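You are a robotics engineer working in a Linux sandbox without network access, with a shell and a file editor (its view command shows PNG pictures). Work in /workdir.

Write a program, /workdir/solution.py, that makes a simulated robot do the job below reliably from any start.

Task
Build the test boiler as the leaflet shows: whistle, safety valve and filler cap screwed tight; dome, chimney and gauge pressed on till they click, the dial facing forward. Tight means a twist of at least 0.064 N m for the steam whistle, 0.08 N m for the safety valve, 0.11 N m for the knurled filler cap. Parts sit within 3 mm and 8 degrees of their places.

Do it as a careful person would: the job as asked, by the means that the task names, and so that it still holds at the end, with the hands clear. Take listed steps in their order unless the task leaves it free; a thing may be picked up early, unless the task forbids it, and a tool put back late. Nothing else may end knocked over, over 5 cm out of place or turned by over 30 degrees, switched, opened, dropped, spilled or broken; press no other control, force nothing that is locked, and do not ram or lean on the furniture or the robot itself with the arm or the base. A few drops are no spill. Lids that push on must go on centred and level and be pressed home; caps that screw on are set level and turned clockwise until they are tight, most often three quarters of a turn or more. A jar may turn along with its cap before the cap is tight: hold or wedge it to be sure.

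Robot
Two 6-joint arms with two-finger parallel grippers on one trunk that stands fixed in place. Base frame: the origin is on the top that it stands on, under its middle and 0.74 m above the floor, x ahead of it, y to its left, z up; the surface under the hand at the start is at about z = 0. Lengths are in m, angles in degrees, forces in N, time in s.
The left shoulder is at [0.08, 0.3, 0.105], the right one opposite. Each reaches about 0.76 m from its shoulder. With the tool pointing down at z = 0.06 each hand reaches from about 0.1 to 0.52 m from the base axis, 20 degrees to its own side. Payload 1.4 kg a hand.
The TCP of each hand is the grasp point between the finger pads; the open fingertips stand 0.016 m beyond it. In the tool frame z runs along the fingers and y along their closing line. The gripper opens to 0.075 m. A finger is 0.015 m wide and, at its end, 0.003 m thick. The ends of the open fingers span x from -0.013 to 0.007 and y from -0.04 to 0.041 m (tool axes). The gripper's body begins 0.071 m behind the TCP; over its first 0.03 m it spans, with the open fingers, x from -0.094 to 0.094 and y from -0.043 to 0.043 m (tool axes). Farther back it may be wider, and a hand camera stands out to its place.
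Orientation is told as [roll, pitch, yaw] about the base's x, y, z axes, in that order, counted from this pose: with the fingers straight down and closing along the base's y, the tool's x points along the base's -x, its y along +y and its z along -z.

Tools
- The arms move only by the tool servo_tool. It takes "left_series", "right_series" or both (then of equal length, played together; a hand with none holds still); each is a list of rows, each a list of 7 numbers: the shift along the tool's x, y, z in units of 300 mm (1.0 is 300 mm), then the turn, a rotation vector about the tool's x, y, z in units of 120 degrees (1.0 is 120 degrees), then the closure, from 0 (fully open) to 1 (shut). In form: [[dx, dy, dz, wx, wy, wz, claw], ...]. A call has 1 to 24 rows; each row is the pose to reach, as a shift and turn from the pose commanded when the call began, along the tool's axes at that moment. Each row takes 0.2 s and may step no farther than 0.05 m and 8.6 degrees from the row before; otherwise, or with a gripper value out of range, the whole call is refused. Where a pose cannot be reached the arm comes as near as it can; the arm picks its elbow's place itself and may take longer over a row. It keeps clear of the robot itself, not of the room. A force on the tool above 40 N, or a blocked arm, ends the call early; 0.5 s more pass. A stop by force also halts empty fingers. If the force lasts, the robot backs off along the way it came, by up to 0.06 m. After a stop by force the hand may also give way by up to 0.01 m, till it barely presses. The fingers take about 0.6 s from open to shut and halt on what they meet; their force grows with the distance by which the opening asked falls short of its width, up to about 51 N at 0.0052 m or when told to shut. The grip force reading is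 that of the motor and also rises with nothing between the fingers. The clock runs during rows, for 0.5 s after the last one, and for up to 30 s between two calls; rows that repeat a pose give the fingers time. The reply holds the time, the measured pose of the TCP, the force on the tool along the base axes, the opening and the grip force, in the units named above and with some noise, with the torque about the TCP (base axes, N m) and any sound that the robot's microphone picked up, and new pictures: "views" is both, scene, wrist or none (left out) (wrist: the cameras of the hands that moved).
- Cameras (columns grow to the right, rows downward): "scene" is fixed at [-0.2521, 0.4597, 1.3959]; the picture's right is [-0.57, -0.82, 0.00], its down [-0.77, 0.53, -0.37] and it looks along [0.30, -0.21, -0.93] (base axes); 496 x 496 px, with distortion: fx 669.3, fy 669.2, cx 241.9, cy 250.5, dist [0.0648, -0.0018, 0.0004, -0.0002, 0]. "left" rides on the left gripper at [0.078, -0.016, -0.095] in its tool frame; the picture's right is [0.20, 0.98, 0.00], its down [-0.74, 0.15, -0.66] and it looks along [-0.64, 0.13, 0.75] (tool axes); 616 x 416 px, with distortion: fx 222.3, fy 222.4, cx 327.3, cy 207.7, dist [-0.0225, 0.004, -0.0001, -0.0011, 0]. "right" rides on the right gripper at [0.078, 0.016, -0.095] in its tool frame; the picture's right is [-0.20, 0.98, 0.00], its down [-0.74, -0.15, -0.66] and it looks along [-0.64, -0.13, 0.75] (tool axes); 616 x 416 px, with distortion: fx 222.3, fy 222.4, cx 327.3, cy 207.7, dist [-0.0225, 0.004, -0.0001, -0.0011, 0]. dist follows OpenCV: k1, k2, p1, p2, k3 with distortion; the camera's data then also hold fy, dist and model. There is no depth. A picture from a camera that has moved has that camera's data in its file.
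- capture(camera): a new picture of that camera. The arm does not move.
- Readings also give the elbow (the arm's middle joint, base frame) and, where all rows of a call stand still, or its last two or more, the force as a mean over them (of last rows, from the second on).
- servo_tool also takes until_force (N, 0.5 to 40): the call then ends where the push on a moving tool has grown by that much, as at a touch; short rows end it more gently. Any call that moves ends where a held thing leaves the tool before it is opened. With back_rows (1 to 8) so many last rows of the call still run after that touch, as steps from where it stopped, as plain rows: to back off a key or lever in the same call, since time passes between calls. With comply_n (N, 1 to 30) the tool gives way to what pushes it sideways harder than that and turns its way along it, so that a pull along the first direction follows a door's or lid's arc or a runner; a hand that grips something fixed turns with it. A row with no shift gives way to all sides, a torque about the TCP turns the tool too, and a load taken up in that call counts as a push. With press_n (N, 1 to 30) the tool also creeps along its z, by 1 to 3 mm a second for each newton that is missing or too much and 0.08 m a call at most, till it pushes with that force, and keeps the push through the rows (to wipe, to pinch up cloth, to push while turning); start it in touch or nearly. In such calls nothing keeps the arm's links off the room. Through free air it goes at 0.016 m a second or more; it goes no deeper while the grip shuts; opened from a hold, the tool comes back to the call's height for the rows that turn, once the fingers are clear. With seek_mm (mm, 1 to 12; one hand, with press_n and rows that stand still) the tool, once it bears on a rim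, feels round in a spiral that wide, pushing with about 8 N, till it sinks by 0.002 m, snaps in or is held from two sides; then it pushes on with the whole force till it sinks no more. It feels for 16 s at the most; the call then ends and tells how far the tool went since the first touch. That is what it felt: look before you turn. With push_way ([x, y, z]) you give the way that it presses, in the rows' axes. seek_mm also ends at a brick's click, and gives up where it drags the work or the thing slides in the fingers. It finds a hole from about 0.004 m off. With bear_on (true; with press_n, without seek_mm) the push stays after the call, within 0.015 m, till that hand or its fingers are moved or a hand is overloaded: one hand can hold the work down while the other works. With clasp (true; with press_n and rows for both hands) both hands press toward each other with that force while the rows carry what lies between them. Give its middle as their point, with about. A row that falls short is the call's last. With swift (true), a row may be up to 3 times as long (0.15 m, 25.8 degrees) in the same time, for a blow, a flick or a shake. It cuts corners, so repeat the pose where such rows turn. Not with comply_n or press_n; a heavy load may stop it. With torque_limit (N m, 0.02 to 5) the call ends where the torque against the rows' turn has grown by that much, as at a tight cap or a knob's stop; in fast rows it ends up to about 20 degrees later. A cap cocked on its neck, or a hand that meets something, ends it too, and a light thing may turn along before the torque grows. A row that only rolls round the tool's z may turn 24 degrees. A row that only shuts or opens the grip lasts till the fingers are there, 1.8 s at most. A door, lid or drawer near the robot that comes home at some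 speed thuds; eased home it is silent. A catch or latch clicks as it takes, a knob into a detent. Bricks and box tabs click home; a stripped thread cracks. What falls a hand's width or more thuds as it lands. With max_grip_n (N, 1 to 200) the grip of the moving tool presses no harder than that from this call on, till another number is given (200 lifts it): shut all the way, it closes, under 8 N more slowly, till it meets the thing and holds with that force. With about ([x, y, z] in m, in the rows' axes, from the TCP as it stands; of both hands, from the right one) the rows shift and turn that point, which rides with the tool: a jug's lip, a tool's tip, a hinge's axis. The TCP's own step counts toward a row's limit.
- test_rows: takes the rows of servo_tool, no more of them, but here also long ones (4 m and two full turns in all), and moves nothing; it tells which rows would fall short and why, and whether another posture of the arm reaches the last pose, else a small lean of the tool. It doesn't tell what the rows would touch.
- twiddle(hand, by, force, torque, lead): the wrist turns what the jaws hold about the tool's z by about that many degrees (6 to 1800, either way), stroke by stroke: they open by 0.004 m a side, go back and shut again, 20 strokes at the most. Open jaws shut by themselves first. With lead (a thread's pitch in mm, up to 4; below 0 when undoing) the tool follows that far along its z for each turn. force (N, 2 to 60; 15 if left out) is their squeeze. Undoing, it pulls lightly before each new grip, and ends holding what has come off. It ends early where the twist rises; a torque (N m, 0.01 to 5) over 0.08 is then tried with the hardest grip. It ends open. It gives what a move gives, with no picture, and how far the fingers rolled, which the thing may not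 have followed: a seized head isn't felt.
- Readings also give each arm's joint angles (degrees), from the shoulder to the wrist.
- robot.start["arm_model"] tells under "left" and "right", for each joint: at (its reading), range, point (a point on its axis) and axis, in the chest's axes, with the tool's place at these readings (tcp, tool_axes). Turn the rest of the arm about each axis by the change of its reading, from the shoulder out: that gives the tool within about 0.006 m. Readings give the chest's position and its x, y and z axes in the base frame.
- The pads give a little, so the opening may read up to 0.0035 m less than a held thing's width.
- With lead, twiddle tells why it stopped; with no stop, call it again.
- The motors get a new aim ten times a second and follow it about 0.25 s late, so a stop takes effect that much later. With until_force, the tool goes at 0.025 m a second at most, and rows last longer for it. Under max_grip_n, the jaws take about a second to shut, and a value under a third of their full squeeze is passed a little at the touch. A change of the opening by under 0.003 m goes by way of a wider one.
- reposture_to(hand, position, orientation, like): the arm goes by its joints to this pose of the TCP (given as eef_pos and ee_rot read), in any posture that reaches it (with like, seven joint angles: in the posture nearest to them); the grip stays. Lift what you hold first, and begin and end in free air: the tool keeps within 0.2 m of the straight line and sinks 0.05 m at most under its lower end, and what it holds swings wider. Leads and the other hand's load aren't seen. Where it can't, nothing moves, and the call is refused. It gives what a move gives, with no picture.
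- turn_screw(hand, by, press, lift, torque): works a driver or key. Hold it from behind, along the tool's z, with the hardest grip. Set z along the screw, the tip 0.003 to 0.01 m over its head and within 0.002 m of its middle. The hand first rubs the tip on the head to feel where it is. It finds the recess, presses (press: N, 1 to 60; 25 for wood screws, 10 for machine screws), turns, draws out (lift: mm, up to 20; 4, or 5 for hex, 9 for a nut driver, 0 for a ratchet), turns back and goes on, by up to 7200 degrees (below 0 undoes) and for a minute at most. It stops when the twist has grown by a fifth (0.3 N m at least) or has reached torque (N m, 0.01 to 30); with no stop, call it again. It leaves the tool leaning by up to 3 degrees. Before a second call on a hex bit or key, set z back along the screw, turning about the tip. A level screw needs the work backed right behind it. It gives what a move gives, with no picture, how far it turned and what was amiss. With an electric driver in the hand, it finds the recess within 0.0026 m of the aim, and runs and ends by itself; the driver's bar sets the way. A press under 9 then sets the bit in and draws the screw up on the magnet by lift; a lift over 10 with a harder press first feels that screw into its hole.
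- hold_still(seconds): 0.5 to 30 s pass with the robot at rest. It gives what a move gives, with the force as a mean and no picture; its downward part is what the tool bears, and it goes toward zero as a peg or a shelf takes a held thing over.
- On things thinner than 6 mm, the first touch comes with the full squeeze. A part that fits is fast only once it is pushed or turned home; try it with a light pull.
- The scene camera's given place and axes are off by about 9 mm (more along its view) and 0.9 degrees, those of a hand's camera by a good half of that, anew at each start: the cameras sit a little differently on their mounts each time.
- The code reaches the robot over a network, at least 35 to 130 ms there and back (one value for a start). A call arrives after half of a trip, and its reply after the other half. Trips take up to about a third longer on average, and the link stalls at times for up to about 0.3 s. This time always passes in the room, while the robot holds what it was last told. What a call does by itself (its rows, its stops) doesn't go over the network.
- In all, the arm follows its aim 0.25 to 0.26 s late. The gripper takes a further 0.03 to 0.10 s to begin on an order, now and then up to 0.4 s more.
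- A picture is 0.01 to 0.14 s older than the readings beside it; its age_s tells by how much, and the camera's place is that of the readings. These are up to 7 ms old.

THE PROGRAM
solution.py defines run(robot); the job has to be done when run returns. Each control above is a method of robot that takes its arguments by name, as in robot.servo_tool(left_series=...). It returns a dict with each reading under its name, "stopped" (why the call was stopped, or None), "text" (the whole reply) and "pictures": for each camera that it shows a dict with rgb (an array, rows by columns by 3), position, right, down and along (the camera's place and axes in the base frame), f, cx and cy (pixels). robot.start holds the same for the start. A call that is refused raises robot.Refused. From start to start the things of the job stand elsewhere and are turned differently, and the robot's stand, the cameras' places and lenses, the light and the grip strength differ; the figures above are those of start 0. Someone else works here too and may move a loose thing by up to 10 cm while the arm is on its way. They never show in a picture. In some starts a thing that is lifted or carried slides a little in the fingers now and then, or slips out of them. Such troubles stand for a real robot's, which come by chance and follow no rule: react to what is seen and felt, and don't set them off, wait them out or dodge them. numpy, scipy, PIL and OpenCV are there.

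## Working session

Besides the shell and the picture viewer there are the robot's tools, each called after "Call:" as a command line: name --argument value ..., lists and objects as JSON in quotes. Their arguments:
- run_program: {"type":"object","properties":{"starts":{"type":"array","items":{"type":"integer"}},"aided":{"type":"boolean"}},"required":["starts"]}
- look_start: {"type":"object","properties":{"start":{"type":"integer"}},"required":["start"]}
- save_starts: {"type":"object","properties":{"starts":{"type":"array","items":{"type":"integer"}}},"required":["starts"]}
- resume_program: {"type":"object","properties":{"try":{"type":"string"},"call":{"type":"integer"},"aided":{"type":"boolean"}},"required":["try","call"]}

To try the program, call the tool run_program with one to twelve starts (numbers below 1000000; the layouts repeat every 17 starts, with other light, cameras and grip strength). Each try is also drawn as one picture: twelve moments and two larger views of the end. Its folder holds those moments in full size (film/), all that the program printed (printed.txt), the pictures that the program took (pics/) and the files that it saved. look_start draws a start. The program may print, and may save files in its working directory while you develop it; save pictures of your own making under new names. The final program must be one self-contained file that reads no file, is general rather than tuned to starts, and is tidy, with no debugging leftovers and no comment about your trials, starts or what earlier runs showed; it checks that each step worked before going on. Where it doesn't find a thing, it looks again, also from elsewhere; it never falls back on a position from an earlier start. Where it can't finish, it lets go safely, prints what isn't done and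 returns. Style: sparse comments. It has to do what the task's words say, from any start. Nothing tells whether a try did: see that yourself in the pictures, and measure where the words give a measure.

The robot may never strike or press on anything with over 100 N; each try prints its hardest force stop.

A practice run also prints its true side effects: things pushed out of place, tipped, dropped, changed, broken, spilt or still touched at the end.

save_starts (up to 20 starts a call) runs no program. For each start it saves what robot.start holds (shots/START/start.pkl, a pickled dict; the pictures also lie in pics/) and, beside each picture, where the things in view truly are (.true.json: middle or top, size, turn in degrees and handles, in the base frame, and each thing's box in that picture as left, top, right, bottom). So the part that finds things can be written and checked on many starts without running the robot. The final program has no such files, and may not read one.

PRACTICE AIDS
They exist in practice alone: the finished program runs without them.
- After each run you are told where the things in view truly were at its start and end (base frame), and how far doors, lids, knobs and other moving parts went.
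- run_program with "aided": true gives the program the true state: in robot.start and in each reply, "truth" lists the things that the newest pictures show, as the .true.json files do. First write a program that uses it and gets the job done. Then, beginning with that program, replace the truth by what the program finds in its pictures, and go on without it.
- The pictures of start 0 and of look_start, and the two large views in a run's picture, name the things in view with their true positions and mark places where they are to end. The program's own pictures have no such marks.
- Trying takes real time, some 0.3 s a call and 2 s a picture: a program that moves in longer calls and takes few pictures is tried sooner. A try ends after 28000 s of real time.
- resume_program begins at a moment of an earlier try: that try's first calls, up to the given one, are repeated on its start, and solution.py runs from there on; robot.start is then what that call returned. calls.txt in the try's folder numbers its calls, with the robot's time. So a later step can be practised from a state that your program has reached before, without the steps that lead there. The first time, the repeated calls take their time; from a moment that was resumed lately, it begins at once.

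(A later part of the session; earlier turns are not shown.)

```bash
cd /workdir; cat src/i_job.py src/e_space.py src/f_parts.py
```

```text
# ---------------------------------------------------------------- the job

# Tool poses for a first and a second look over the table: x, y and heading toward the arm's own side, and z.
LOOKOUTS = [[(.22, .3, 0, .14), (.22, .3, 45, .14), (.2, .24, 20, .14), (.165, .04, 0, .155)],
            [(.22, .3, 80, .135), (.165, .153, 0, .145), (.2, .17, -50, .15), (.28, .12, 10, .14)]]
# The large things first, for they hide the others or look like them.
SOUGHT = ('firebox', 'barrel', 'leaflet', 'burner', 'chimney', 'dome', 'valve', 'whistle', 'cap', 'gauge')
ATTEMPTS = 7


class Job:
    def __init__(self, robot):
        self.robot, self.world = robot, World()
        self.things, self.works, self.homes = self.world.things, [], {}
        self.working, self.step, self.to_do = None, None, list(PARTS)
        self.arms = [Arm(robot, self.world, name) for name in ('left', 'right')]
        self.unsure = [arm for arm in self.arms if not arm.calibrate().good]

    # ---- getting about

    def leave(self, arm):
        """Draws the hand out to free room."""
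        for _ in range(4):
            try:
                way = Space(arm, arm.gap, arm.load).exit(arm.pose, arm.q)[0][1:]
                if way:
                    arm.move(*way, free=False)
                if arm.astray:
                    arm.dither(arm.q)
                return
            except Stopped:
                continue
        raise Trouble(f'the {arm.name} hand cannot get clear')

    def travel(self, arm, q):
        if self.working not in (None, arm):
            self.park()
        self.working = arm
        for straight in (True, False):
            try:
                arm.follow(Space(arm, arm.gap, arm.load).route(q, straight))
                dbg(arm, 'travelled', ((q - arm.q) / DEG).round(1))  #DBG
                return
            except Stopped:
                self.leave(arm)
        raise Trouble(f'the {arm.name} arm is held up on its way')

    def park(self):
        self.leave(self.working)
        self.travel(self.working, FOLDED)

    # ---- finding things

    def view_from(self, arm, q):
        """A list with the view from these joint angles; it is empty if the arm cannot get there."""
        try:
            if q is not None:
                self.travel(arm, q)
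                arm.look()
                return [arm.view]
        except Slipped:
            raise
        except Trouble as trouble:
            print(f'one look is left out: {trouble}')
        return []

    def survey(self):
        sought = [Thing(self.world, name, shift(9), np.zeros(6), ground='table' if name in ('firebox', 'leaflet') else 'tray')
                  for name in SOUGHT]
        views = []
        for lookouts in LOOKOUTS:
            for arm in self.arms:
                for x, y, yaw, z in lookouts:
                    views += self.view_from(arm, arm.posture(shift(x, y * arm.outward, z) @ turn(z=yaw * arm.outward * DEG) @ DOWN))
                    if arm in self.unsure and arm.calibrate().good:
                        self.unsure.remove(arm)
            sought = [thing for thing in sought if not self.world.find(thing, views, around(EYE, .85))]
            if not sought:
                self.works = [self.things['firebox']]
                self.homes = {name: level(thing.pose) for name, thing in self.things.items()}
                return
        raise Hopeless('not found: ' + ', '.join(thing.name for thing in sought))

    def review(self, view):
        loose = [self.things[name] for name in SOUGHT if name != 'leaflet' and self.things[name].parent is None]
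        moved = [thing.name for thing in loose if self.world.recheck(view, thing)]
        if moved:
            raise Trouble('moved: ' + ', '.join(moved))

    def vantages(self, arm, place):
        """Free postures that look at a place from various sides."""
        space = Space(arm, arm.gap, arm.load)
        distance = norm((place[:3, 3] - arm.chain.points[0])[:2])
        for ahead, aside, roll in ((0, 0, 0), (-.06, .06, -35), (-.06, -.06, 35), (.08, 0, 0), (0, .13, -60), (0, -.13, 60)):
            angle = bearing(arm, place) + aside / max(distance, .2)
            if angle * arm.outward > max(bearing(arm, place) * arm.outward, 0) + .1 or distance > .7:
                angle = bearing(arm, place)
            for height, lean in ((.13, 0), (.16, 0), (.2, 15), (.24, 30)):
                goal = arm.stance(angle, np.clip(distance + ahead, .16, .42), height, lean * DEG, roll * DEG)
                q = arm.posture(goal)
                if q is not None and space.room_at(goal) > 20 * MM and arm.own_room(q) > 2 * SELF_MARGIN:
                    yield q
                    break

    def locate(self, thing):
        """Finds a thing again, looking from more and more sides."""
        place, views = thing.pose, []
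        arms = sorted(self.arms, key=lambda arm: norm(place[:3, 3] - arm.chain.points[0]) - .15 * (arm is self.working))
        lookouts = [(arm, q) for arm in ([self.working] if self.working.load else arms) for q in self.vantages(arm, place)]
        self.working.look()
        views.append(self.working.view)
        for arm, q in lookouts:
            views += self.view_from(arm, q)
            for landmark in self.works:
                if not landmark.lost and views[-1] is arm.view:
                    self.world.spot(arm.view, landmark)
            thing.jolt, thing.ground = None, 'table' if thing.name == 'firebox' else 'tray'
            if self.world.find(thing, views[-5:], around(place, .3), 3, .25):
                return
        raise Hopeless(f'the {thing.name} is not to be found')

    # ---- building

    def stopovers(self, part):
        """Free places on the part's tray, at or between those where things stood at first, nearest to the firebox first."""
        homes = [self.homes[other.name][:3, 3] for other in PARTS if other is part or not (other.foot or part.foot)]
        taken = np.array([thing.pose[:3, 3] for thing in self.things.values() if thing.name != part.name])
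        places = [(a + b) / 2 for a, b in combinations_with_replacement(homes, 2) if norm(a - b) < .11]
        for place in sorted(places, key=lambda place: norm(place - self.works[0].pose[:3, 3])):
            if norm(taken - place).min() > .04:
                for yaw in (0, 45, -45, 90, -90, 180) if part.name == 'gauge' else (0,):
                    yield shift(*place) @ turn(z=heading(self.homes[part.name]) + yaw * DEG)

    def plan(self, part):
        """The step that seats the part; if no grasp serves well, the part is first moved to a better place."""
        start, seat = self.things[part.name].pose, self.things[part.base].pose @ part.seat
        plan, stopover = choose(self.arms, part, start, seat), None
        value = 2 * plan.value if plan else 0.
        for place in self.stopovers(part):
            if value > .3 or not choose(self.arms, part, None, seat, 1.2 * value + .01):
                break
            first = choose(self.arms, part, start, place, value)
            second = first and choose(self.arms, part, place @ turn(z=first.spin), seat, value)
            if second:
                plan, stopover, value = first, place @ turn(z=first.spin), min(first.value, second.value)
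        if plan is None:
            raise Hopeless(f'no arm can take the {part.name} to its place')
        return Step(self, part, plan, stopover)

    def drop(self):
        """Takes in that the load has fallen out of the fingers."""
        arm, thing = self.working, self.working.load
        arm.load, arm.push, thing.steady, thing.lost = None, np.zeros(3), False, True
        thing.forget(shift(*thing.pose[:2, 3]) @ turn(z=heading(thing.pose)), spread((30, 30, 3), (.1, .1, 30)))
        arm.grip(FULL_GAP if thing.name == 'barrel' else opening_for(arm.held))

    def recover(self):
        """Gets back to empty hands in free room, with the places of all things known."""
        for _ in range(3):
            try:
                self.leave(self.working)
                for thing in [thing for thing in self.things.values() if thing.lost]:
                    self.locate(thing)
                if self.working.load:
                    self.step.put_back()
                    self.leave(self.working)
                return
            except Slipped:
                self.drop()
            except Trouble as trouble:
                print(trouble)
        raise Hopeless('the hand cannot be freed')

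    def check_barrel(self):
        barrel = self.things['barrel']
        barrel.loosen(spread((.3, .3, 0), (0, 0, .15)))
        barrel.jolt = doubts(spread(3, 4))
        before = self.world.snapshot()
        fit = self.working.look(*self.works)[-1]
        off = between(PARTS[1].seat, barrel.local)
        dbg(self.working, 'barrel', fs([fit]), vec(off))  #DBG
        if fit.jolted and norm(off / spread(4, 8)) > 1:
            print('the barrel seems to have shifted on its cradles')
        elif fit.jolted:
            self.world.restore(before)
        barrel.jolt = None

    def build(self):
        while self.to_do:
            part = self.to_do[0]
            for _ in range(ATTEMPTS):
                try:
                    self.step = self.plan(part)
                    dbg(self.step, 'PLAN', part.name, vec(untwist(self.step.grasp)), round(self.step.spin / DEG), 'relay' if self.step.stopover is not None else '')  #DBG
                    if self.step.carry_out():
                        break
                except Trouble as trouble:
                    print(trouble)
                    dbg(self.working, 'TROUBLE', trouble)  #DBG
                    if isinstance(trouble, Slipped):
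                        self.drop()
                    self.recover()
            else:
                raise Hopeless(f'the {part.name} could not be fitted')
            self.to_do.pop(0)
            if part.name == 'barrel':
                self.works.append(self.things['barrel'])
            elif part.base == 'barrel':
                self.check_barrel()
            save(self.robot, (self, None), part.name + '_done')  #DBG

    def finish(self):
        """Lets go of anything still held, low over what is beneath it, and folds the arm away."""
        arm = self.working
        if arm is None:
            return
        try:
            if arm.load:
                self.step.put_back()
        except Trouble:
            with suppress(Trouble):
                arm.send(arm.line([above(arm.pose, -arm.load.pose[2, 3])], .3), until_force=10)
        arm.load, arm.push = None, np.zeros(3)
        with suppress(Trouble):
            arm.grip(max(arm.opening, min(arm.gap + 12 * MM, FULL_GAP)))
            self.park()


def run(robot):
    robot = Spy(robot)  #DBG
    job = Job(robot)
    try:
        job.survey()
        save(robot, (job, None), 'surveyed')  #DBG
        job.build()
    except (Trouble, Hopeless) as trouble:
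        print(f'giving up: {trouble}')
        dbg(None, 'GIVING UP', trouble)  #DBG
    except Exception:  #DBG
        __import__('traceback').print_exc(file=sys.stdout)  #DBG
    job.finish()
    print('not done: ' + ', '.join(part.name for part in job.to_do) if job.to_do else 'the boiler is built')
    robot.dump(), flush()  #DBG
# ---------------------------------------------------------------- free space

PALM = np.vstack([skin([box('', (-94, 40), (-43, 43), (-71, -130)), box('', (40, 96), (-43, 43), (-78, -130))], 16),
                  skin([cone('', 60, (-160, -290), (-44, 0), sides=8)], 50)])
WAY_MARGIN = 16 * MM
SIDESTEPS = [twist(sign * step) for step in np.diag(spread((5, 2, 5), 3))[:5] for sign in (1, -1)]


class Space:
    """The room that a hand has, at one opening and with what it carries, among the things as they now stand."""

    def __init__(self, arm, gap, load=None, without=()):
        self.arm = arm
        self.cloud = np.vstack([skin(finger_solids(gap / MM), 7), PALM])
        if load:
            self.cloud = np.vstack([self.cloud, apply(load.local, load.hull.points[::4])])
        self.blocks = [(t.hull, inv(t.pose)) for t in arm.world.things.values() if t is not load and t not in without]
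        self.rims = (20 if load else 5) * MM

    def room_at(self, T):
        cloud = apply(T, self.cloud)
        low = cloud[:, 2].min()
        room = min(max(low - self.rims, min(low, 5 * MM)), .04)
        for hull, back in self.blocks:
            points = apply(back, cloud)
            near = ((points > hull.bounds[0] - room) & (points < hull.bounds[1] + room)).all(1)
            if near.any():
                room = min(room, hull.distance(points[near]).min())
        return room

    def leg(self, a, b):
        step = between(self.arm.chain.forward(a)[0], self.arm.chain.forward(b)[0])
        count = int(max(norm(step[:3]) / .025, norm(step[3:]) / (6 * DEG), abs(b - a).max() / (6 * DEG))) + 1
        return [a + (b - a) * k / count for k in range(1, count + 1)]

    def passable(self, path, ends):
        """Near its ends a way may be as tight as they are; farther off it must keep the full margin."""
        for q in path:
            T = self.arm.bent(q, np.zeros(6))[0]
            far = [norm(T[:3, 3] - at) for at, _, _ in ends]
            if self.arm.own_room(q) < min(SELF_MARGIN, *(own + .05 * d - MM for d, (_, _, own) in zip(far, ends))):
                return False
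            if self.room_at(T) < min(WAY_MARGIN, *(room + .15 * d - MM for d, (_, room, _) in zip(far, ends))):
                return False
        return True

    def end(self, q):
        T = self.arm.bent(q, np.zeros(6))[0]
        return T[:3, 3], self.room_at(T), self.arm.own_room(q)

    def exit(self, start, q, wanted=20 * MM):
        """Tool poses that lead from a tight place out to free room, straight up if that will do, and the joints there."""
        least, own = min(self.room_at(start), 4 * MM) - MM, min(self.arm.own_room(q), SELF_MARGIN) - MM
        spare = min(SPARE, self.arm.spare(q) - .3 * DEG)
        queue, seen, best, best_room = [(0., 0, [start], q)], set(), ([start], q), -np.inf
        while queue and len(seen) < 600 and best_room < wanted:
            _, _, path, q = heapq.heappop(queue)
            T = path[-1]
            key = tuple((between(start, T) / spread((3, 1.5, 3), 2)).round())
            if key in seen:
                continue
            seen.add(key)
            room = self.room_at(T)
            q = self.arm.solve(T, q, np.zeros(6), spare) if room > least else None
            if q is None or self.arm.own_room(q) < own:
                continue
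            if room > best_room + .5 * MM:
                best, best_room = (path, q), room
            for k, U in enumerate([above(T, 5 * MM)] + [T @ step for step in SIDESTEPS]):
                aside = norm((U - start)[:2, 3]) + .06 * norm(between(start, U)[3:])
                heapq.heappush(queue, (.3 * aside - U[2, 3] - 2 * room, 20 * len(seen) + k, path + [U], q))
        return best

    def route(self, goal, straight=True):
        """A clear joint path from where the arm is, straight or by way of raised postures."""
        arm, start = self.arm, self.arm.q
        ends, known = [self.end(start), self.end(goal)], {}

        def clear(a, b):
            key = a.tobytes() + b.tobytes()
            if key not in known:
                known[key] = self.passable([a + (b - a) * t for t in fractions(2 * len(self.leg(a, b)))], ends)
            return known[key]

        def raised(t):
            middle = start + (goal - start) * t
            return [np.r_[middle[0], q[1:5], middle[5]] for q in arm.cruising]

        ways = [[]] * straight + [[v] for t in (0, .25, .5, .75, 1) for v in raised(t)]
        ways += [[v, w] for v in raised(0) for w in raised(1)]
        ways.sort(key=lambda way: norm(np.diff([start, *way, goal], axis=0) * [1, 1, 1, .6, .6, .3]).sum())
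        for way in ways:
            legs = list(zip([start, *way], [*way, goal]))
            if all(clear(a, b) for a, b in legs):
                path = [q for a, b in legs for q in self.leg(a, b) + [b]][:-1]
                if arm.allows(path):
                    return path
        raise Trouble(f'the {arm.name} arm finds no way to its goal')


def fractions(count):
    """Even steps from 0 to 1, in an order that meets an obstacle early."""
    return sorted(np.arange(1, count + 1) / count, key=lambda t: (t * count * .618034) % 1)


# ---------------------------------------------------------------- the parts and how to hold them

FINGER_TIP = 16 * MM
ALL_ROUND = range(0, 360, 15)
TURNS = 4


def above(T, height):
    return shift(z=height) @ T


def level(T):
    return shift(*T[:3, 3]) @ turn(z=heading(T))


class Side:
    """A way to close the jaws on a part: their yaw, its width there, and whether they set it upright and turn it."""

    def __init__(self, yaw, width, rights=True, turns=True):
        self.yaw, self.width, self.rights = yaw * DEG, width * MM, rights
        self.play = spread((ANY, .3, ANY), (.4 if rights else ANY, ANY, .4 if turns else ANY))


class Foot:
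    """The half size of a part that lies between lips, how far inside them to aim, and the pitch that clears the far one."""

    def __init__(self, half, leeway, pitch):
        self.half, self.leeway, self.pitch = np.array(half) * MM, np.array(leeway) * MM, pitch


class Part:
    """Where a part belongs, how deep it engages, and the ways to hold it."""

    def __init__(self, name, base, seat, depth, hold, sides, spins, leans=(0, 10, -10, 20, -20, 30), banks=(0,),
                 bite=7, force=200, weight=0., torque=None, pitch=0., clicks=False, foot=None):
        self.name, self.base, self.seat, self.depth = name, base, shift(*np.array(seat) * MM), depth * MM
        self.spins, self.force, self.weight, self.torque, self.clicks = spins, force, weight, torque, clicks
        self.round, self.release = len(spins) > 2, (10 if torque else 7) * MM
        self.tilts = sorted(((lean, bank) for lean in leans for bank in banks), key=norm)
        self.hold, self.bite, self.sides, self.foot = hold, bite * MM, sides, foot
        self.lead, self.thread = pitch * MM / (2 * np.pi), TURNS * pitch * MM
        self.free = 8 * MM - self.thread if torque else 5 * MM

    def contact(self, side, bank):
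        return shift(z=self.hold * MM) @ turn(z=side.yaw) @ turn(x=bank * DEG) @ DOWN

    def grasp(self, contact, lean=0):
        return contact @ turn(y=lean * DEG) @ shift(z=self.bite - FINGER_TIP)


def both(yaw, width, **more):
    return [Side(yaw, width, **more), Side(yaw + 180, width, **more)]


def fitting(name, hold, width, **more):
    sides = [Side(yaw, width, turns=False) for yaw in ALL_ROUND]
    return Part(name, 'barrel', (STUDS[name][0], 0, BUSH_Z), STUDS[name][2], hold, sides, ALL_ROUND, **more)


PARTS = [
    Part('burner', 'firebox', (WORKS_X, 0, PLATE_Z), 4.6, 16, both(90, 54) + both(0, 30), (0, 180), force=25,
         foot=Foot((27, 15), (3, 3), 5)),
    Part('barrel', 'firebox', (WORKS_X, 0, CRADLE_Z), 6.8, AXIS_Z, both(0, 56, rights=False), (0,), (0, 10, -10, 20, -20),
         (0, 10, -10, 18, -18), bite=11, weight=6., foot=Foot((86, 22), (7, 4), 3)),
    fitting('whistle', 24, 12, torque=.064, pitch=1.),
    fitting('valve', 24, 14, torque=.08, pitch=1.25),
    fitting('cap', 16, 21.3, torque=.11, pitch=1.5, force=40),
    fitting('dome', 14.5, 29.6, clicks=True),
    fitting('chimney', 22, 21.6, clicks=True),
    Part('gauge', 'firebox', (*POST_AT, COLLAR_Z), 8, 29.1, both(0, 12) + both(90, 31, rights=False), (0,),
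         banks=(0, 12, -12, 18, 24, -24, 30, -30), bite=5, clicks=True)]


Plan = namedtuple('Plan', 'arm side contact grasp spin value')


def ease(space, goals, enough):
    """From 0 to 1, how freely the hand stands at all of the goals; 0 if it cannot."""
    arm, worst = space.arm, 1.
    for goal in goals:
        q = arm.posture(goal, LEAST_SPARE)
        if q is None:
            return 0.
        worst = min(worst, (arm.own_room(q) - SELF_MARGIN) / .02, (space.room_at(goal) - 1.5 * MM) / enough,
                    (arm.spare(q) - LEAST_SPARE) / (5 * DEG), (arm.chain.limits[5, 1] - abs(q[5])) / (25 * DEG))
        if worst < -.4:
            return 0.
    return worst if worst > .1 else .1 * np.exp(10 * (worst - .1))


def opening_for(width):
    return min(width + 18 * MM, FULL_GAP)


def bearing(arm, T):
    return np.arctan2(*(T[:3, 3] - arm.chain.points[0])[1::-1])


def askew(arm, T):
    return abs(wrap(heading(T) - bearing(arm, T)))


def choose(arms, part, start, seat, best_value=0.):
    """The easiest way to take the part from the start (None: any) to the seat with one grasp, if one beats the value."""
    best = None

    @lru_cache(None)
    def space(arm, gap):
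        return Space(arm, gap, without=[arm.world.things[part.name]])

    for lean, bank in part.tilts:
        worth = 1 / (1 + np.hypot(lean, bank) / 25)
        for arm in arms:
            setting = {}
            for side in part.sides:
                if bank and side.rights:
                    continue
                contact, width = part.contact(side, bank), side.width
                grasp = part.grasp(contact, lean)
                if worth <= best_value:
                    return best
                taking = 1.
                if start is not None:
                    at = level(start) @ grasp
                    taking = ease(space(arm, opening_for(width)), [at, above(at, 15 * MM)], 8 * MM) * (1 - .03 * askew(arm, at))
                if taking * worth <= best_value:
                    continue
                for spin in part.spins:
                    goal = seat @ turn(z=spin * DEG) @ grasp
                    key = round(heading(goal) / DEG) % 360 if part.round else (spin, side)
                    if key not in setting:
                        goals = [above(goal, part.depth + 6 * MM), goal]
                        if part.torque:
                            goals += [seat @ turn(z=(spin + t) * DEG) @ part.grasp(contact, min(lean, 0)) for t in (-25, 25)]
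                        setting[key] = ease(space(arm, width + part.release), goals, 2 * MM if part.name == 'burner' else 6 * MM)
                    value = min(taking, setting[key]) * worth * (1 - .1 * askew(arm, goal))
                    if value > best_value:
                        best, best_value = Plan(arm, side, contact, grasp, spin * DEG, value), value
    return best
```

```bash
cd /workdir; cat src/b_vision.py; cat dev/sv.py dev/harness.py
```

```text
# ---------------------------------------------------------------- pictures

class Picture:
    def __init__(self, shot, last_row=9999):
        self.rgb = shot['rgb']
        self.size = np.array(self.rgb.shape[1::-1])
        self.focal = np.array([shot['f'], shot.get('fy', shot['f'])])
        self.centre = np.array([shot['cx'], shot['cy']])
        self.lens = np.array(shot.get('dist', np.zeros(5)), float)
        axes = np.array([shot['right'], shot['down'], shot['along']]).T
        self.given = pose(Rotation.from_matrix(axes).as_matrix(), shot['position'])
        r, g, b = np.moveaxis(self.rgb.astype(np.float32) / 255, 2, 0)
        self.look = np.dstack([2 * np.sqrt(.3 * r + .59 * g + .11 * b + .02),
                               2 * (r - g) / (r + g + .15), 1.2 * (g - b) / (g + b + .15)])
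        self.hidden, self.slopes = np.zeros(self.rgb.shape[:2], bool), {}
        self.hidden[last_row:] = True

    def project(self, X):
        x, y = np.moveaxis(np.clip(X[..., :2] / np.maximum(X[..., 2:], 1e-3), -2.5, 2.5), -1, 0)
        k1, k2, p1, p2, k3 = self.lens
        r2 = x * x + y * y
        g = 1 + r2 * (k1 + r2 * (k2 + r2 * k3))
        return np.stack([x * g + 2 * p1 * x * y + p2 * (r2 + 2 * x * x),
                         y * g + 2 * p2 * x * y + p1 * (r2 + 2 * y * y)], -1) * self.focal + self.centre

    def rays(self, pixels):
        u = cv2.undistortPoints((np.reshape(pixels, (-1, 1, 2)) - self.centre) / self.focal, np.eye(3), self.lens)
        return unit(np.c_[u[:, 0], np.ones(len(u))])

    def shows(self, pixels):
        u = np.clip(pixels.round().astype(int), 0, self.size - 1)
        return ((u > 2) & (u < self.size - 3)).all(-1) & ~self.hidden[u[..., 1], u[..., 0]]

    def sample(self, pixels):
        return cv2.remap(self.look, pixels.astype(np.float32), None, cv2.INTER_LINEAR, borderMode=cv2.BORDER_REPLICATE)

    def gradients(self, blur):
        """Blurred unit gradients of the three channels, and their direction regardless of sign."""
        if blur not in self.slopes:
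            smooth = cv2.GaussianBlur(self.look, (0, 0), .8)
            gx, gy = (cv2.Sobel(smooth, cv2.CV_32F, dx, 1 - dx) / 8 for dx in (1, 0))
            size = np.sqrt((gx ** 2 + gy ** 2).sum(2, keepdims=True) + .04 ** 2)
            gx, gy = gx / size, gy / size
            g = np.dstack([gx, gy, (gx ** 2 - gy ** 2).sum(2), 2 * (gx * gy).sum(2)])
            g[self.hidden] = 0
            g = cv2.GaussianBlur(g, (0, 0), blur) * np.float32(np.hypot(1, blur / 1.5))
            g[[0, -1]] = g[:, [0, -1]] = 0
            self.slopes[blur] = g
        return self.slopes[blur]

    def slopes_at(self, pixels, blur):
        u = np.clip(pixels + .5, 0, self.size - 1).astype(int)
        return self.gradients(blur)[u[..., 1], u[..., 0]]

    def without(self, items):
        """A copy in which these shapes, at their poses in the camera's frame, are blanked out."""
        rest, mask = copy.copy(self), np.zeros(self.hidden.shape, np.uint8)
        for shape, T in items:
            for X in (apply(T, points) for points in shape.pieces):
                if (X[:, 2] > .015).any():
                    cv2.fillConvexPoly(mask, cv2.convexHull(self.project(X[X[:, 2] > .015]).astype(np.int32)), 1)
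        rest.hidden, rest.slopes = self.hidden | (cv2.dilate(mask, np.ones((7, 7))) > 0), {}
        return rest


def wanted_slopes(across, change):
    """What Picture.gradients holds at edges with these directions and changes of colour."""
    x, y = across[..., :1], across[..., 1:]
    return np.concatenate([.6 * change * x, .6 * change * y, .4 * (x * x - y * y), .8 * x * y], -1, dtype=np.float32)


class Outline:
    """The edges that a shape at T (in the camera's frame) shows, with other shapes around it."""

    def __init__(self, picture, shape, T, others=(), ground='table'):
        self.picture, self.T = picture, T
        facing = ((inv(T)[:3, 3] - shape.points)[:, None] * shape.flanks).sum(2) > 0
        i = np.flatnonzero((facing[:, 0] ^ facing[:, 1]) | (facing[:, 0] & shape.sharp))
        X = apply(T, shape.points[i])
        pixels = picture.project(X)
        along = picture.project(apply(T, shape.points[i] + shape.steps[i])) - pixels
        keep = (X[:, 2] > .015) & picture.shows(pixels) & (i * .618034 % 1 < norm(along) / 1.5)
        i, X, pixels, across = i[keep], X[keep], pixels[keep], unit(along[keep, ::-1] * [1, -1])
        n = len(i)
        depth, stuff, normal = np.full(3 * n, 9.), np.full(3 * n, STUFFS.index(ground)), np.zeros((3 * n, 3))
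        if n:
            rays = np.vstack([unit(X), picture.rays(pixels - .6 * across), picture.rays(pixels + .6 * across)])
            for other, at in [(shape, T), *others]:
                d, face = other.cast(inv(at)[:3, 3], rays @ at[:3, :3])
                near = d < depth
                depth[near], stuff[near] = d[near], other.stuff[face[near]]
                normal[near] = other.normals[face[near]] @ at[:3, :3].T
        depth, stuff, normal = depth.reshape(3, n), stuff.reshape(3, n), normal.reshape(3, n, 3)
        keep = (stuff[1] != stuff[2]) | ((normal[1] * normal[2]).sum(1) < .85) | (abs(depth[1] - depth[2]) > .008)
        keep &= depth[0] > norm(X) - .4 * MM
        self.index, self.pixels, self.across = i[keep], pixels[keep], across[keep]
        self.points = shape.points[self.index]
        change = COLOURS[stuff[2, keep]] - COLOURS[stuff[1, keep]]
        self.change, self.contrast = unit(change), np.clip(norm(change) / .5, .2, 1)

    def __len__(self):
        return len(self.index)

    def flow(self):
        """Pixel motion of each edge point for the six motions of the shape."""
        moved = [self.picture.project(apply(self.T @ twist(e * 1e-5), self.points)) for e in np.eye(6)]
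        return (np.stack(moved, 2) - self.pixels[..., None]) / 1e-5

    def peaks(self, reach):
        """Offsets and weights of the picture's strongest edges across each edge point."""
        s = np.arange(-reach - .5, reach + .51, .5)
        line = self.pixels[:, None] + s[:, None] * self.across[:, None]
        aside = self.across[:, None, ::-1] * [.8, -.8]
        look = sum(self.picture.sample(line + k * aside) for k in (-1, 0, 1)) / 3
        slope = look[:, 2:] - look[:, :-2]
        size = norm(slope)
        agrees = np.clip(.35 + (slope * self.change[:, None]).sum(2) / (size + 1e-6), .03, 1)
        agrees = np.where(self.change.any(1)[:, None], agrees, .7)
        a, b, c = size[:, :-2], size[:, 1:-1], size[:, 2:]
        weight = ((b >= a) & (b > c)) * agrees[:, 1:-1] * b ** 2 / (b ** 2 + .09 ** 2)
        offset = s[2:-2] + .5 * np.clip((a - c) / (2 * (a - 2 * b + c) - 1e-9), -.5, .5)
        best = np.argsort(-weight, 1)[:, :6]
        return np.take_along_axis(offset, best, 1), np.take_along_axis(weight, best, 1)

    def rate(self, pixels, pick, blur):
        """How well the picked edge points match the picture when moved to each row of pixels."""
        wanted = wanted_slopes(self.across[pick], self.change[pick])
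        return self.picture.slopes_at(pixels, blur).reshape(len(pixels), -1) @ wanted.ravel() / len(pick)

    def some(self, count):
        return np.unique(np.linspace(0, len(self) - 1, count).astype(int))


def pull(offsets, weights, moved, width):
    near = weights * np.exp(-.5 * ((offsets - moved[:, None]) / width) ** 2)
    total = near.sum(1)
    return (near * offsets).sum(1) / (total + 1e-9), np.minimum(total, 1)


class Fit:
    """Moves a shape from `start` onto the picture's edges, under a prior around `expected`."""

    def __init__(self, draw, start, expected, cov, widths):
        self.T, self.score, self.count, self.merit, self.surprise = start, 0., 0, -9., 0.
        prior = np.linalg.inv(cov)
        for width in widths:
            edges = draw(self.T)
            if len(edges) < 12:
                self.score = 0.
                return
            offsets, weights = edges.peaks(int(2 * width + 2))
            J = np.einsum('nij,ni->nj', edges.flow(), edges.across)
            away, x = between(expected, self.T), np.zeros(6)
            for k in range(6):
                target, hit = pull(offsets, weights, J @ x, width * (1 - .06 * k))
                trust = hit / (hit + .15) * .15 / min(width, 1.5) ** 2
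                self.info = J.T @ (J * trust[:, None])
                x = np.linalg.solve(self.info + prior, J.T @ (trust * target) - prior @ away)
            self.T, self.score, self.count = self.T @ twist(x), np.average(hit, weights=edges.contrast), len(edges)
        self.surprise = np.sqrt((away + x) @ prior @ (away + x))
        self.merit = self.score - .004 * self.surprise ** 2


def track(draw, expected, cov):
    """Searches the likely poses along the directions that show most, then refines the best of them."""
    edges = draw(expected)
    if len(edges) < 12:
        return Fit(draw, expected, expected, cov, [1])
    pick, root = edges.some(120), np.linalg.cholesky(cov)
    flow = edges.flow()[pick] @ root
    power, ways = np.linalg.eigh(np.einsum('nij,nik->jk', flow, flow) / len(pick))
    reach = 3 * np.sqrt(np.maximum(power, 0))
    if reach[-1] < 2.5:
        return Fit(draw, expected, expected, cov, (1.2, .8))
    pitch = 1.5
    while np.prod(2 * np.round(reach / pitch) + 1) > 20000:
        pitch *= 1.2
    axes = [np.linspace(-3, 3, 2 * n + 1) if n else [0.] for n in np.round(reach / pitch).astype(int)]
    z = np.stack(np.meshgrid(*axes, indexing='ij'), -1).reshape(-1, 6) @ ways.T
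    z = z[norm(z) < 4.2]
    blur, moves = max(1., round(pitch * .6)), flow.reshape(-1, 6).T
    rates = np.concatenate([edges.rate(edges.pixels[pick] + (part @ moves).reshape(len(part), -1, 2), pick, blur)
                            for part in np.array_split(z, len(z) // 2000 + 1)]) - .003 * norm(z) ** 2
    widths = [w for w in (5, 3.2, 2) if w < 1.2 * pitch] + [1.4, 1., .8]
    fits, top = [], rates.max()
    while len(fits) < 3 and rates.max() >= top - .2 * abs(top):
        best = z[rates.argmax()]
        fits.append(Fit(draw, expected @ twist(root @ best), expected, cov, widths))
        rates[norm((z - best) @ ways * reach / 3) < 2 * pitch] = -9
    return max(fits, key=lambda fit: fit.merit)




# ---------------------------------------------------------------- searching whole pictures

PLAIN = Picture(dict(rgb=np.zeros((700, 700, 3)), f=222, cx=350, cy=350, position=(0, 0, 0),
                     right=(1, 0, 0), down=(0, 1, 0), along=(0, 0, 1)))
ASPECT = 18 * DEG
FLOORS = dict(table=0., tray=4 * MM)


@lru_cache(None)
def aspect(shape, ground, azimuth, slant):
    """Points, directions and changes of colour along the edges that a shape shows from one side."""
    distance = .2 + .3 * norm(np.ptp(shape.bounds, axis=0))
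    eye = shift(*shape.bounds.mean(0)) @ turn(z=azimuth * ASPECT) @ turn(y=slant * ASPECT) @ shift(z=distance) @ DOWN
    edges = Outline(PLAIN, shape, inv(eye), ground=ground)
    weight = np.cumsum(edges.contrast)
    pick = np.searchsorted(weight, (np.arange(120) + .5) * weight[-1] / 120)
    return edges.points[pick] - shape.bounds.mean(0), shape.steps[edges.index[pick]], edges.change[pick]


def rate_places(picture, camera, thing, places, blur, skip):
    """How well the picture shows the thing standing at each place: x, y and z of its middle, and its yaw."""
    rates, back, away = np.zeros(len(places)), inv(camera), camera[:3, 3] - places[:, :3]
    azimuths = np.round((np.arctan2(away[:, 1], away[:, 0]) - places[:, 3]) % (2 * np.pi) / ASPECT).astype(int)
    keys = 100 * azimuths + np.round(np.arccos(unit(away)[:, 2]) / ASPECT).astype(int)
    for key in np.unique(keys):
        points, steps, change = (a[::skip] for a in aspect(thing.shape, thing.ground, key // 100, key % 100))
        for i in np.array_split(np.flatnonzero(keys == key), (keys == key).sum() // 2000 + 1):
            R = (back[:3, :3] @ Rotation.from_rotvec(places[i, 3:] * [0, 0, 1]).as_matrix()).transpose(0, 2, 1)
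            X, run = points @ R + apply(back, places[i, :3])[:, None], steps @ R
            across = unit((run[..., :2] * X[..., 2:] - X[..., :2] * run[..., 2:])[..., ::-1] * [1e6, -1e6])
            rates[i] = np.einsum('nkc,nkc->n', picture.slopes_at(picture.project(X), blur), wanted_slopes(across, change))
    return rates * skip / 120


def places_shown(picture, camera, thing):
    """Places for an upright thing all over the picture, a few pixels apart, and the blur that bridges them."""
    size = np.ptp(thing.shape.bounds, axis=0)
    pitch = int(min(2.3 + norm(size) / .035, 11))
    pixels = np.mgrid[:picture.size[0]:pitch, :picture.size[1]:pitch].reshape(2, -1).T
    rays = picture.rays(pixels) @ camera[:3, :3].T
    ranges = (FLOORS[thing.ground] + size[2] / 2 - camera[2, 3]) / np.minimum(rays[:, 2], -.01)
    busy = cv2.blur(norm(picture.gradients(1)[..., :6]), (6 * pitch, 6 * pitch))[pixels[:, 1], pixels[:, 0]]
    keep = (ranges < .42 + .6 * norm(size)) & (busy > .1)
    middles, facing = (camera[:3, 3] + rays * ranges[:, None])[keep], np.arctan2(rays[keep, 1], rays[keep, 0])
    turns = np.linspace(0, thing.period, int(thing.period * size[0] / (4 * MM * pitch)) + 1, endpoint=False)
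    return np.c_[np.repeat(middles, len(turns), 0), (facing[:, None] + turns).ravel()], round(pitch * .6)


def scan(shots, thing, places, blur):
    """The best few of the places, as rates and poses, going by all of these pictures and their cameras."""
    for skip, keep in ((4, 1500), (1, 100)):
        rates = sum(rate_places(picture, camera, thing, places, blur, skip) for picture, camera in shots)
        best = np.argsort(-rates)[:keep]
        places, rates = places[best], rates[best]
    found = []
    for place, rate in zip(places, rates):
        T = shift(*place[:3]) @ turn(z=place[3]) @ shift(*-thing.shape.bounds.mean(0))
        if len(found) < 3 and not any(alike(thing, T, other) for _, other in found):
            found.append((rate, T))
    return found


def alike(thing, A, B):
    """Whether two poses of a thing differ little, except perhaps by half a turn."""
    near = norm((A - B)[:2, 3]) < 10 * MM + .1 * np.ptp(thing.shape.bounds[:, 0])
    return near and (not thing.period or abs(wrap(heading(A) - heading(B), np.pi)) < .5)

# seen viewer: pictures of a run with the filter's poses as recorded in seen.pkl
exec(open('/workdir/dev/sfit.py').read())
_L={}
def runlog(run):
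    if run not in _L:
        _L.clear(); st,log=pickle.load(open(f'/workdir/runs/{run}/log.pkl','rb')); S={}
        for s in pickle.load(open(f'/workdir/runs/{run}/seen.pkl','rb')): S.setdefault(s['n'],[]).append(s)
        _L[run]=st,log,S
    return _L[run]
def picture(run,n):
    st,log,S=runlog(run); k,kw,r,tag=log[n-1]; p=Picture(fat(r)['pictures'][kw['camera']]); p.hidden[305:]=kw['camera']!='scene'; return p
def show(run,n,s=3,crop=(0,616,0,310),dots=True,gamma=.7):
    st,log,S=runlog(run); pic=picture(run,n)
    im=cv2.resize((255*(pic.rgb[...,::-1]/255.)**gamma).astype(np.uint8),None,fx=s,fy=s,interpolation=cv2.INTER_CUBIC)
    if dots and n in S:
        v=S[n][-1]; items=[(SHAPES[k],T) for k,T in v['poses'].items()]+[(Shape(finger_solids(v['gap']/MM)),inv(v['local']))]
        fit={w['name']:w['T'] for w in S[n]}
        for k,(name,(m,T)) in enumerate(zip(list(v['poses'])+['f'],items)):
            o=Outline(pic,m,fit.get(name,T),items[:k]+items[k+1:])
            for p in ((o.pixels[::2]+.5)*s-.5).round().astype(int): im[p[1]:p[1]+1+(s>3),p[0]:p[0]+1+(s>3)]=(0,255,0)
    return im[crop[2]*s:crop[3]*s,crop[0]*s:crop[1]*s]
# ---- dev harness
import pickle, time, sys
np.set_printoptions(suppress=True,linewidth=200,precision=2)
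NAMES={'ceramic burner':'burner','copper boiler barrel':'barrel','steam whistle':'whistle','safety valve':'valve','knurled filler cap':'cap','brass steam dome':'dome','black chimney':'chimney','pressure gauge':'gauge','boiler firebox':'firebox','boiler leaflet':'leaflet'}
def vec(v): return (np.asarray(v)/spread(1,1)).round(2)
def slim(r,dt):
    r=dict(r,real=dt)
    if r.get('pictures'): r['pictures']={k:dict(p,rgb=cv2.imencode('.jpg',p['rgb'],[cv2.IMWRITE_JPEG_QUALITY,97,cv2.IMWRITE_JPEG_SAMPLING_FACTOR,cv2.IMWRITE_JPEG_SAMPLING_FACTOR_444])[1]) for k,p in r['pictures'].items()}
    return r
def fat(r):
    if r.get('pictures'): r=dict(r,pictures={k:dict(p,rgb=cv2.imdecode(p['rgb'],1) if p['rgb'].ndim<3 else p['rgb']) for k,p in r['pictures'].items()})
    return r
class Spy:
    def __init__(s,robot):
        s.robot=robot; s.start=robot.start; s.Refused=robot.Refused; s.n=0; s.log=[]; s.truth={}; s.note(robot.start); s.tag=''
    def note(s,r):
        for t in r.get('truth') or []:
            s.truth[NAMES.get(t['name'],t['name'])]=t
    def __getattr__(s,k):
        if k.startswith('__'): raise AttributeError(k)
        f=getattr(s.robot,k)
        def call(**kw):
            t0=time.time(); r=f(**kw); s.n+=1; s.note(r); s.log.append((k,kw,slim(r,time.time()-t0),s.tag)); return r
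        return call
    def true(s,name):
        t=s.truth[name]; return shift(*t['centre'][:2],t['foot_top_z'][0])@turn(z=t['yaw']*DEG)
    def dump(s): pickle.dump((s.start,s.log),open('log.pkl','wb')); pickle.dump(SEEN,open('seen.pkl','wb'))
def overlay(arm,name=None,s=3,crop=None,gamma=.7):
    pic=arm.view.picture; view=inv(arm.camera.pose); items=[(t.shape,view@t.pose) for t in arm.world.things.values()]+[(arm.fingers(),inv(arm.camera.local))]
    im=cv2.resize((255*(pic.rgb[...,::-1]/255.)**gamma).astype(np.uint8),None,fx=s,fy=s,interpolation=cv2.INTER_CUBIC)
    for k,(m,T) in enumerate(items):
        o=Outline(pic,m,T,items[:k]+items[k+1:])
        for p in ((o.pixels[::2]+.5)*s-.5).round().astype(int): im[p[1]:p[1]+1+(s>3),p[0]:p[0]+1+(s>3)]=(0,255,0)
    if crop: im=im[crop[2]*s:crop[3]*s,crop[0]*s:crop[1]*s]
    if name: cv2.imwrite(name+'.png',im)
    return im
def fs(fits): return ' '.join('[%.2f n%d s%.1f%s]'%(f.score,f.count,getattr(f,'surprise',-1),(' g%.2f'%f.gain if hasattr(f,'gain') else '')+(' JOLT' if f.jolted else '')+('' if f.good else ' BAD')) for f in fits)
class _P(pickle.Pickler):
    def persistent_id(s,o): return 'spy' if isinstance(o,Spy) else None
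class _U(pickle.Unpickler):
    def persistent_load(s,k): return s.spy
def _classes():
    import types
    m=sys.modules.setdefault('solmod',types.ModuleType('solmod'))
    for k,v in list(globals().items()):
        if isinstance(v,type) and v.__module__ in (globals().get('__name__'),'builtins','solmod') and v.__name__==k and k not in ('Spy','_P','_U','Fake','Rb','P','Playback'):
            v.__module__='solmod'; setattr(m,k,v)
def save(spy,state,name):
    flush()
    try: _classes(); _P(open(name+'.ck','wb')).dump((state,spy.n,spy.truth)); LINES.append('checkpoint %s call %d'%(name,spy.n))
    except Exception as e: LINES.append('no checkpoint %r'%e)
def load(spy,path):
    _classes(); u=_U(open(path,'rb')); u.spy=spy; state,spy.n,spy.truth=u.load(); return state
LINES=[]
def dbg(who,*a):
    arm=who if isinstance(who,Arm) else getattr(who,'arm',None)
    head='n%d t%.0f %s g%.1f F%s'%(arm.robot.n,arm.reply['time_s'],arm.name[0],arm.gap/MM,arm.force.round().astype(int)) if arm else ''
    LINES.append(' '.join(map(str,(head,)+a)))
    if arm: arm.robot.tag=a[0]
def flush(): open('dbg.txt','w').write('\n'.join(LINES)+'\n')
def truly(rb,*ns): dbg(None,'TRUE',*['%s %s yaw %s tilt %s z %s |'%(n,rb.truth[n]['centre'],rb.truth[n]['yaw'],rb.truth[n]['tilt'],rb.truth[n]['foot_top_z']) for n in ns])
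def aided_things(rb,job):
    w=job.world
    for n in SOLIDS:
        if n in rb.truth: w.things[n]=Thing(w,n,rb.true(n),spread((3,3,.2),(.05,.05,2)),ground='table' if n in('firebox','leaflet') else 'tray')
    job.works=[w.things['firebox']]
def aided_job(robot):
    rb=Spy(robot); job=Job(rb); aided_things(rb,job)
    return rb,job
def tru(s):
    rb=s.arm.robot; t=rb.truth.get(s.thing.name); b=rb.truth.get('firebox')
    if not t or not b: return ''
    B=shift(*b['centre'][:2],0)@turn(z=b['yaw']*DEG); seat=B@(PARTS[1].seat if s.part.base=='barrel' else EYE)@s.part.seat@turn(z=s.spin); mid=s.thing.shape.bounds.mean(0)
    est=apply(s.thing.pose,mid)
    if norm(est-apply(seat,mid))<.06: est=apply(seat@inv(s.seat()),est)
    return 'err%s tilt%d'%(((est-t['centre'])/MM).round(1),t['tilt'])
def extra(r):
    return [l for l in r['text'].split('\n') if not l.startswith(('left_','right_','chest','time_s','left joints','right joints','head pan','stops so far'))]
TRACE=[]
SEEN=[]
_spot=World.spot
def _rec_spot(self,v,thing,*args,**kw):
    fit=_spot(self,v,thing,*args,**kw); camera=v.camera; view=inv(camera.pose); a=camera.parent
    if a is not None and hasattr(a.robot,'n'):
        SEEN.append(dict(n=a.robot.n,arm=a.name,name=thing.name,T=fit.T,score=fit.score,cam=camera.pose,local=camera.local,gap=a.gap,q=a.q,slack=a.slack,ground=thing.ground,swell=thing.swell.value,
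            held=isinstance(thing.parent,Arm),poses={t.name:view@t.pose for t in self.things.values()},parents={t.name:t.parent and t.parent.name for t in self.things.values()}))
    return fit
World.spot=_rec_spot
#END HARNESS
```

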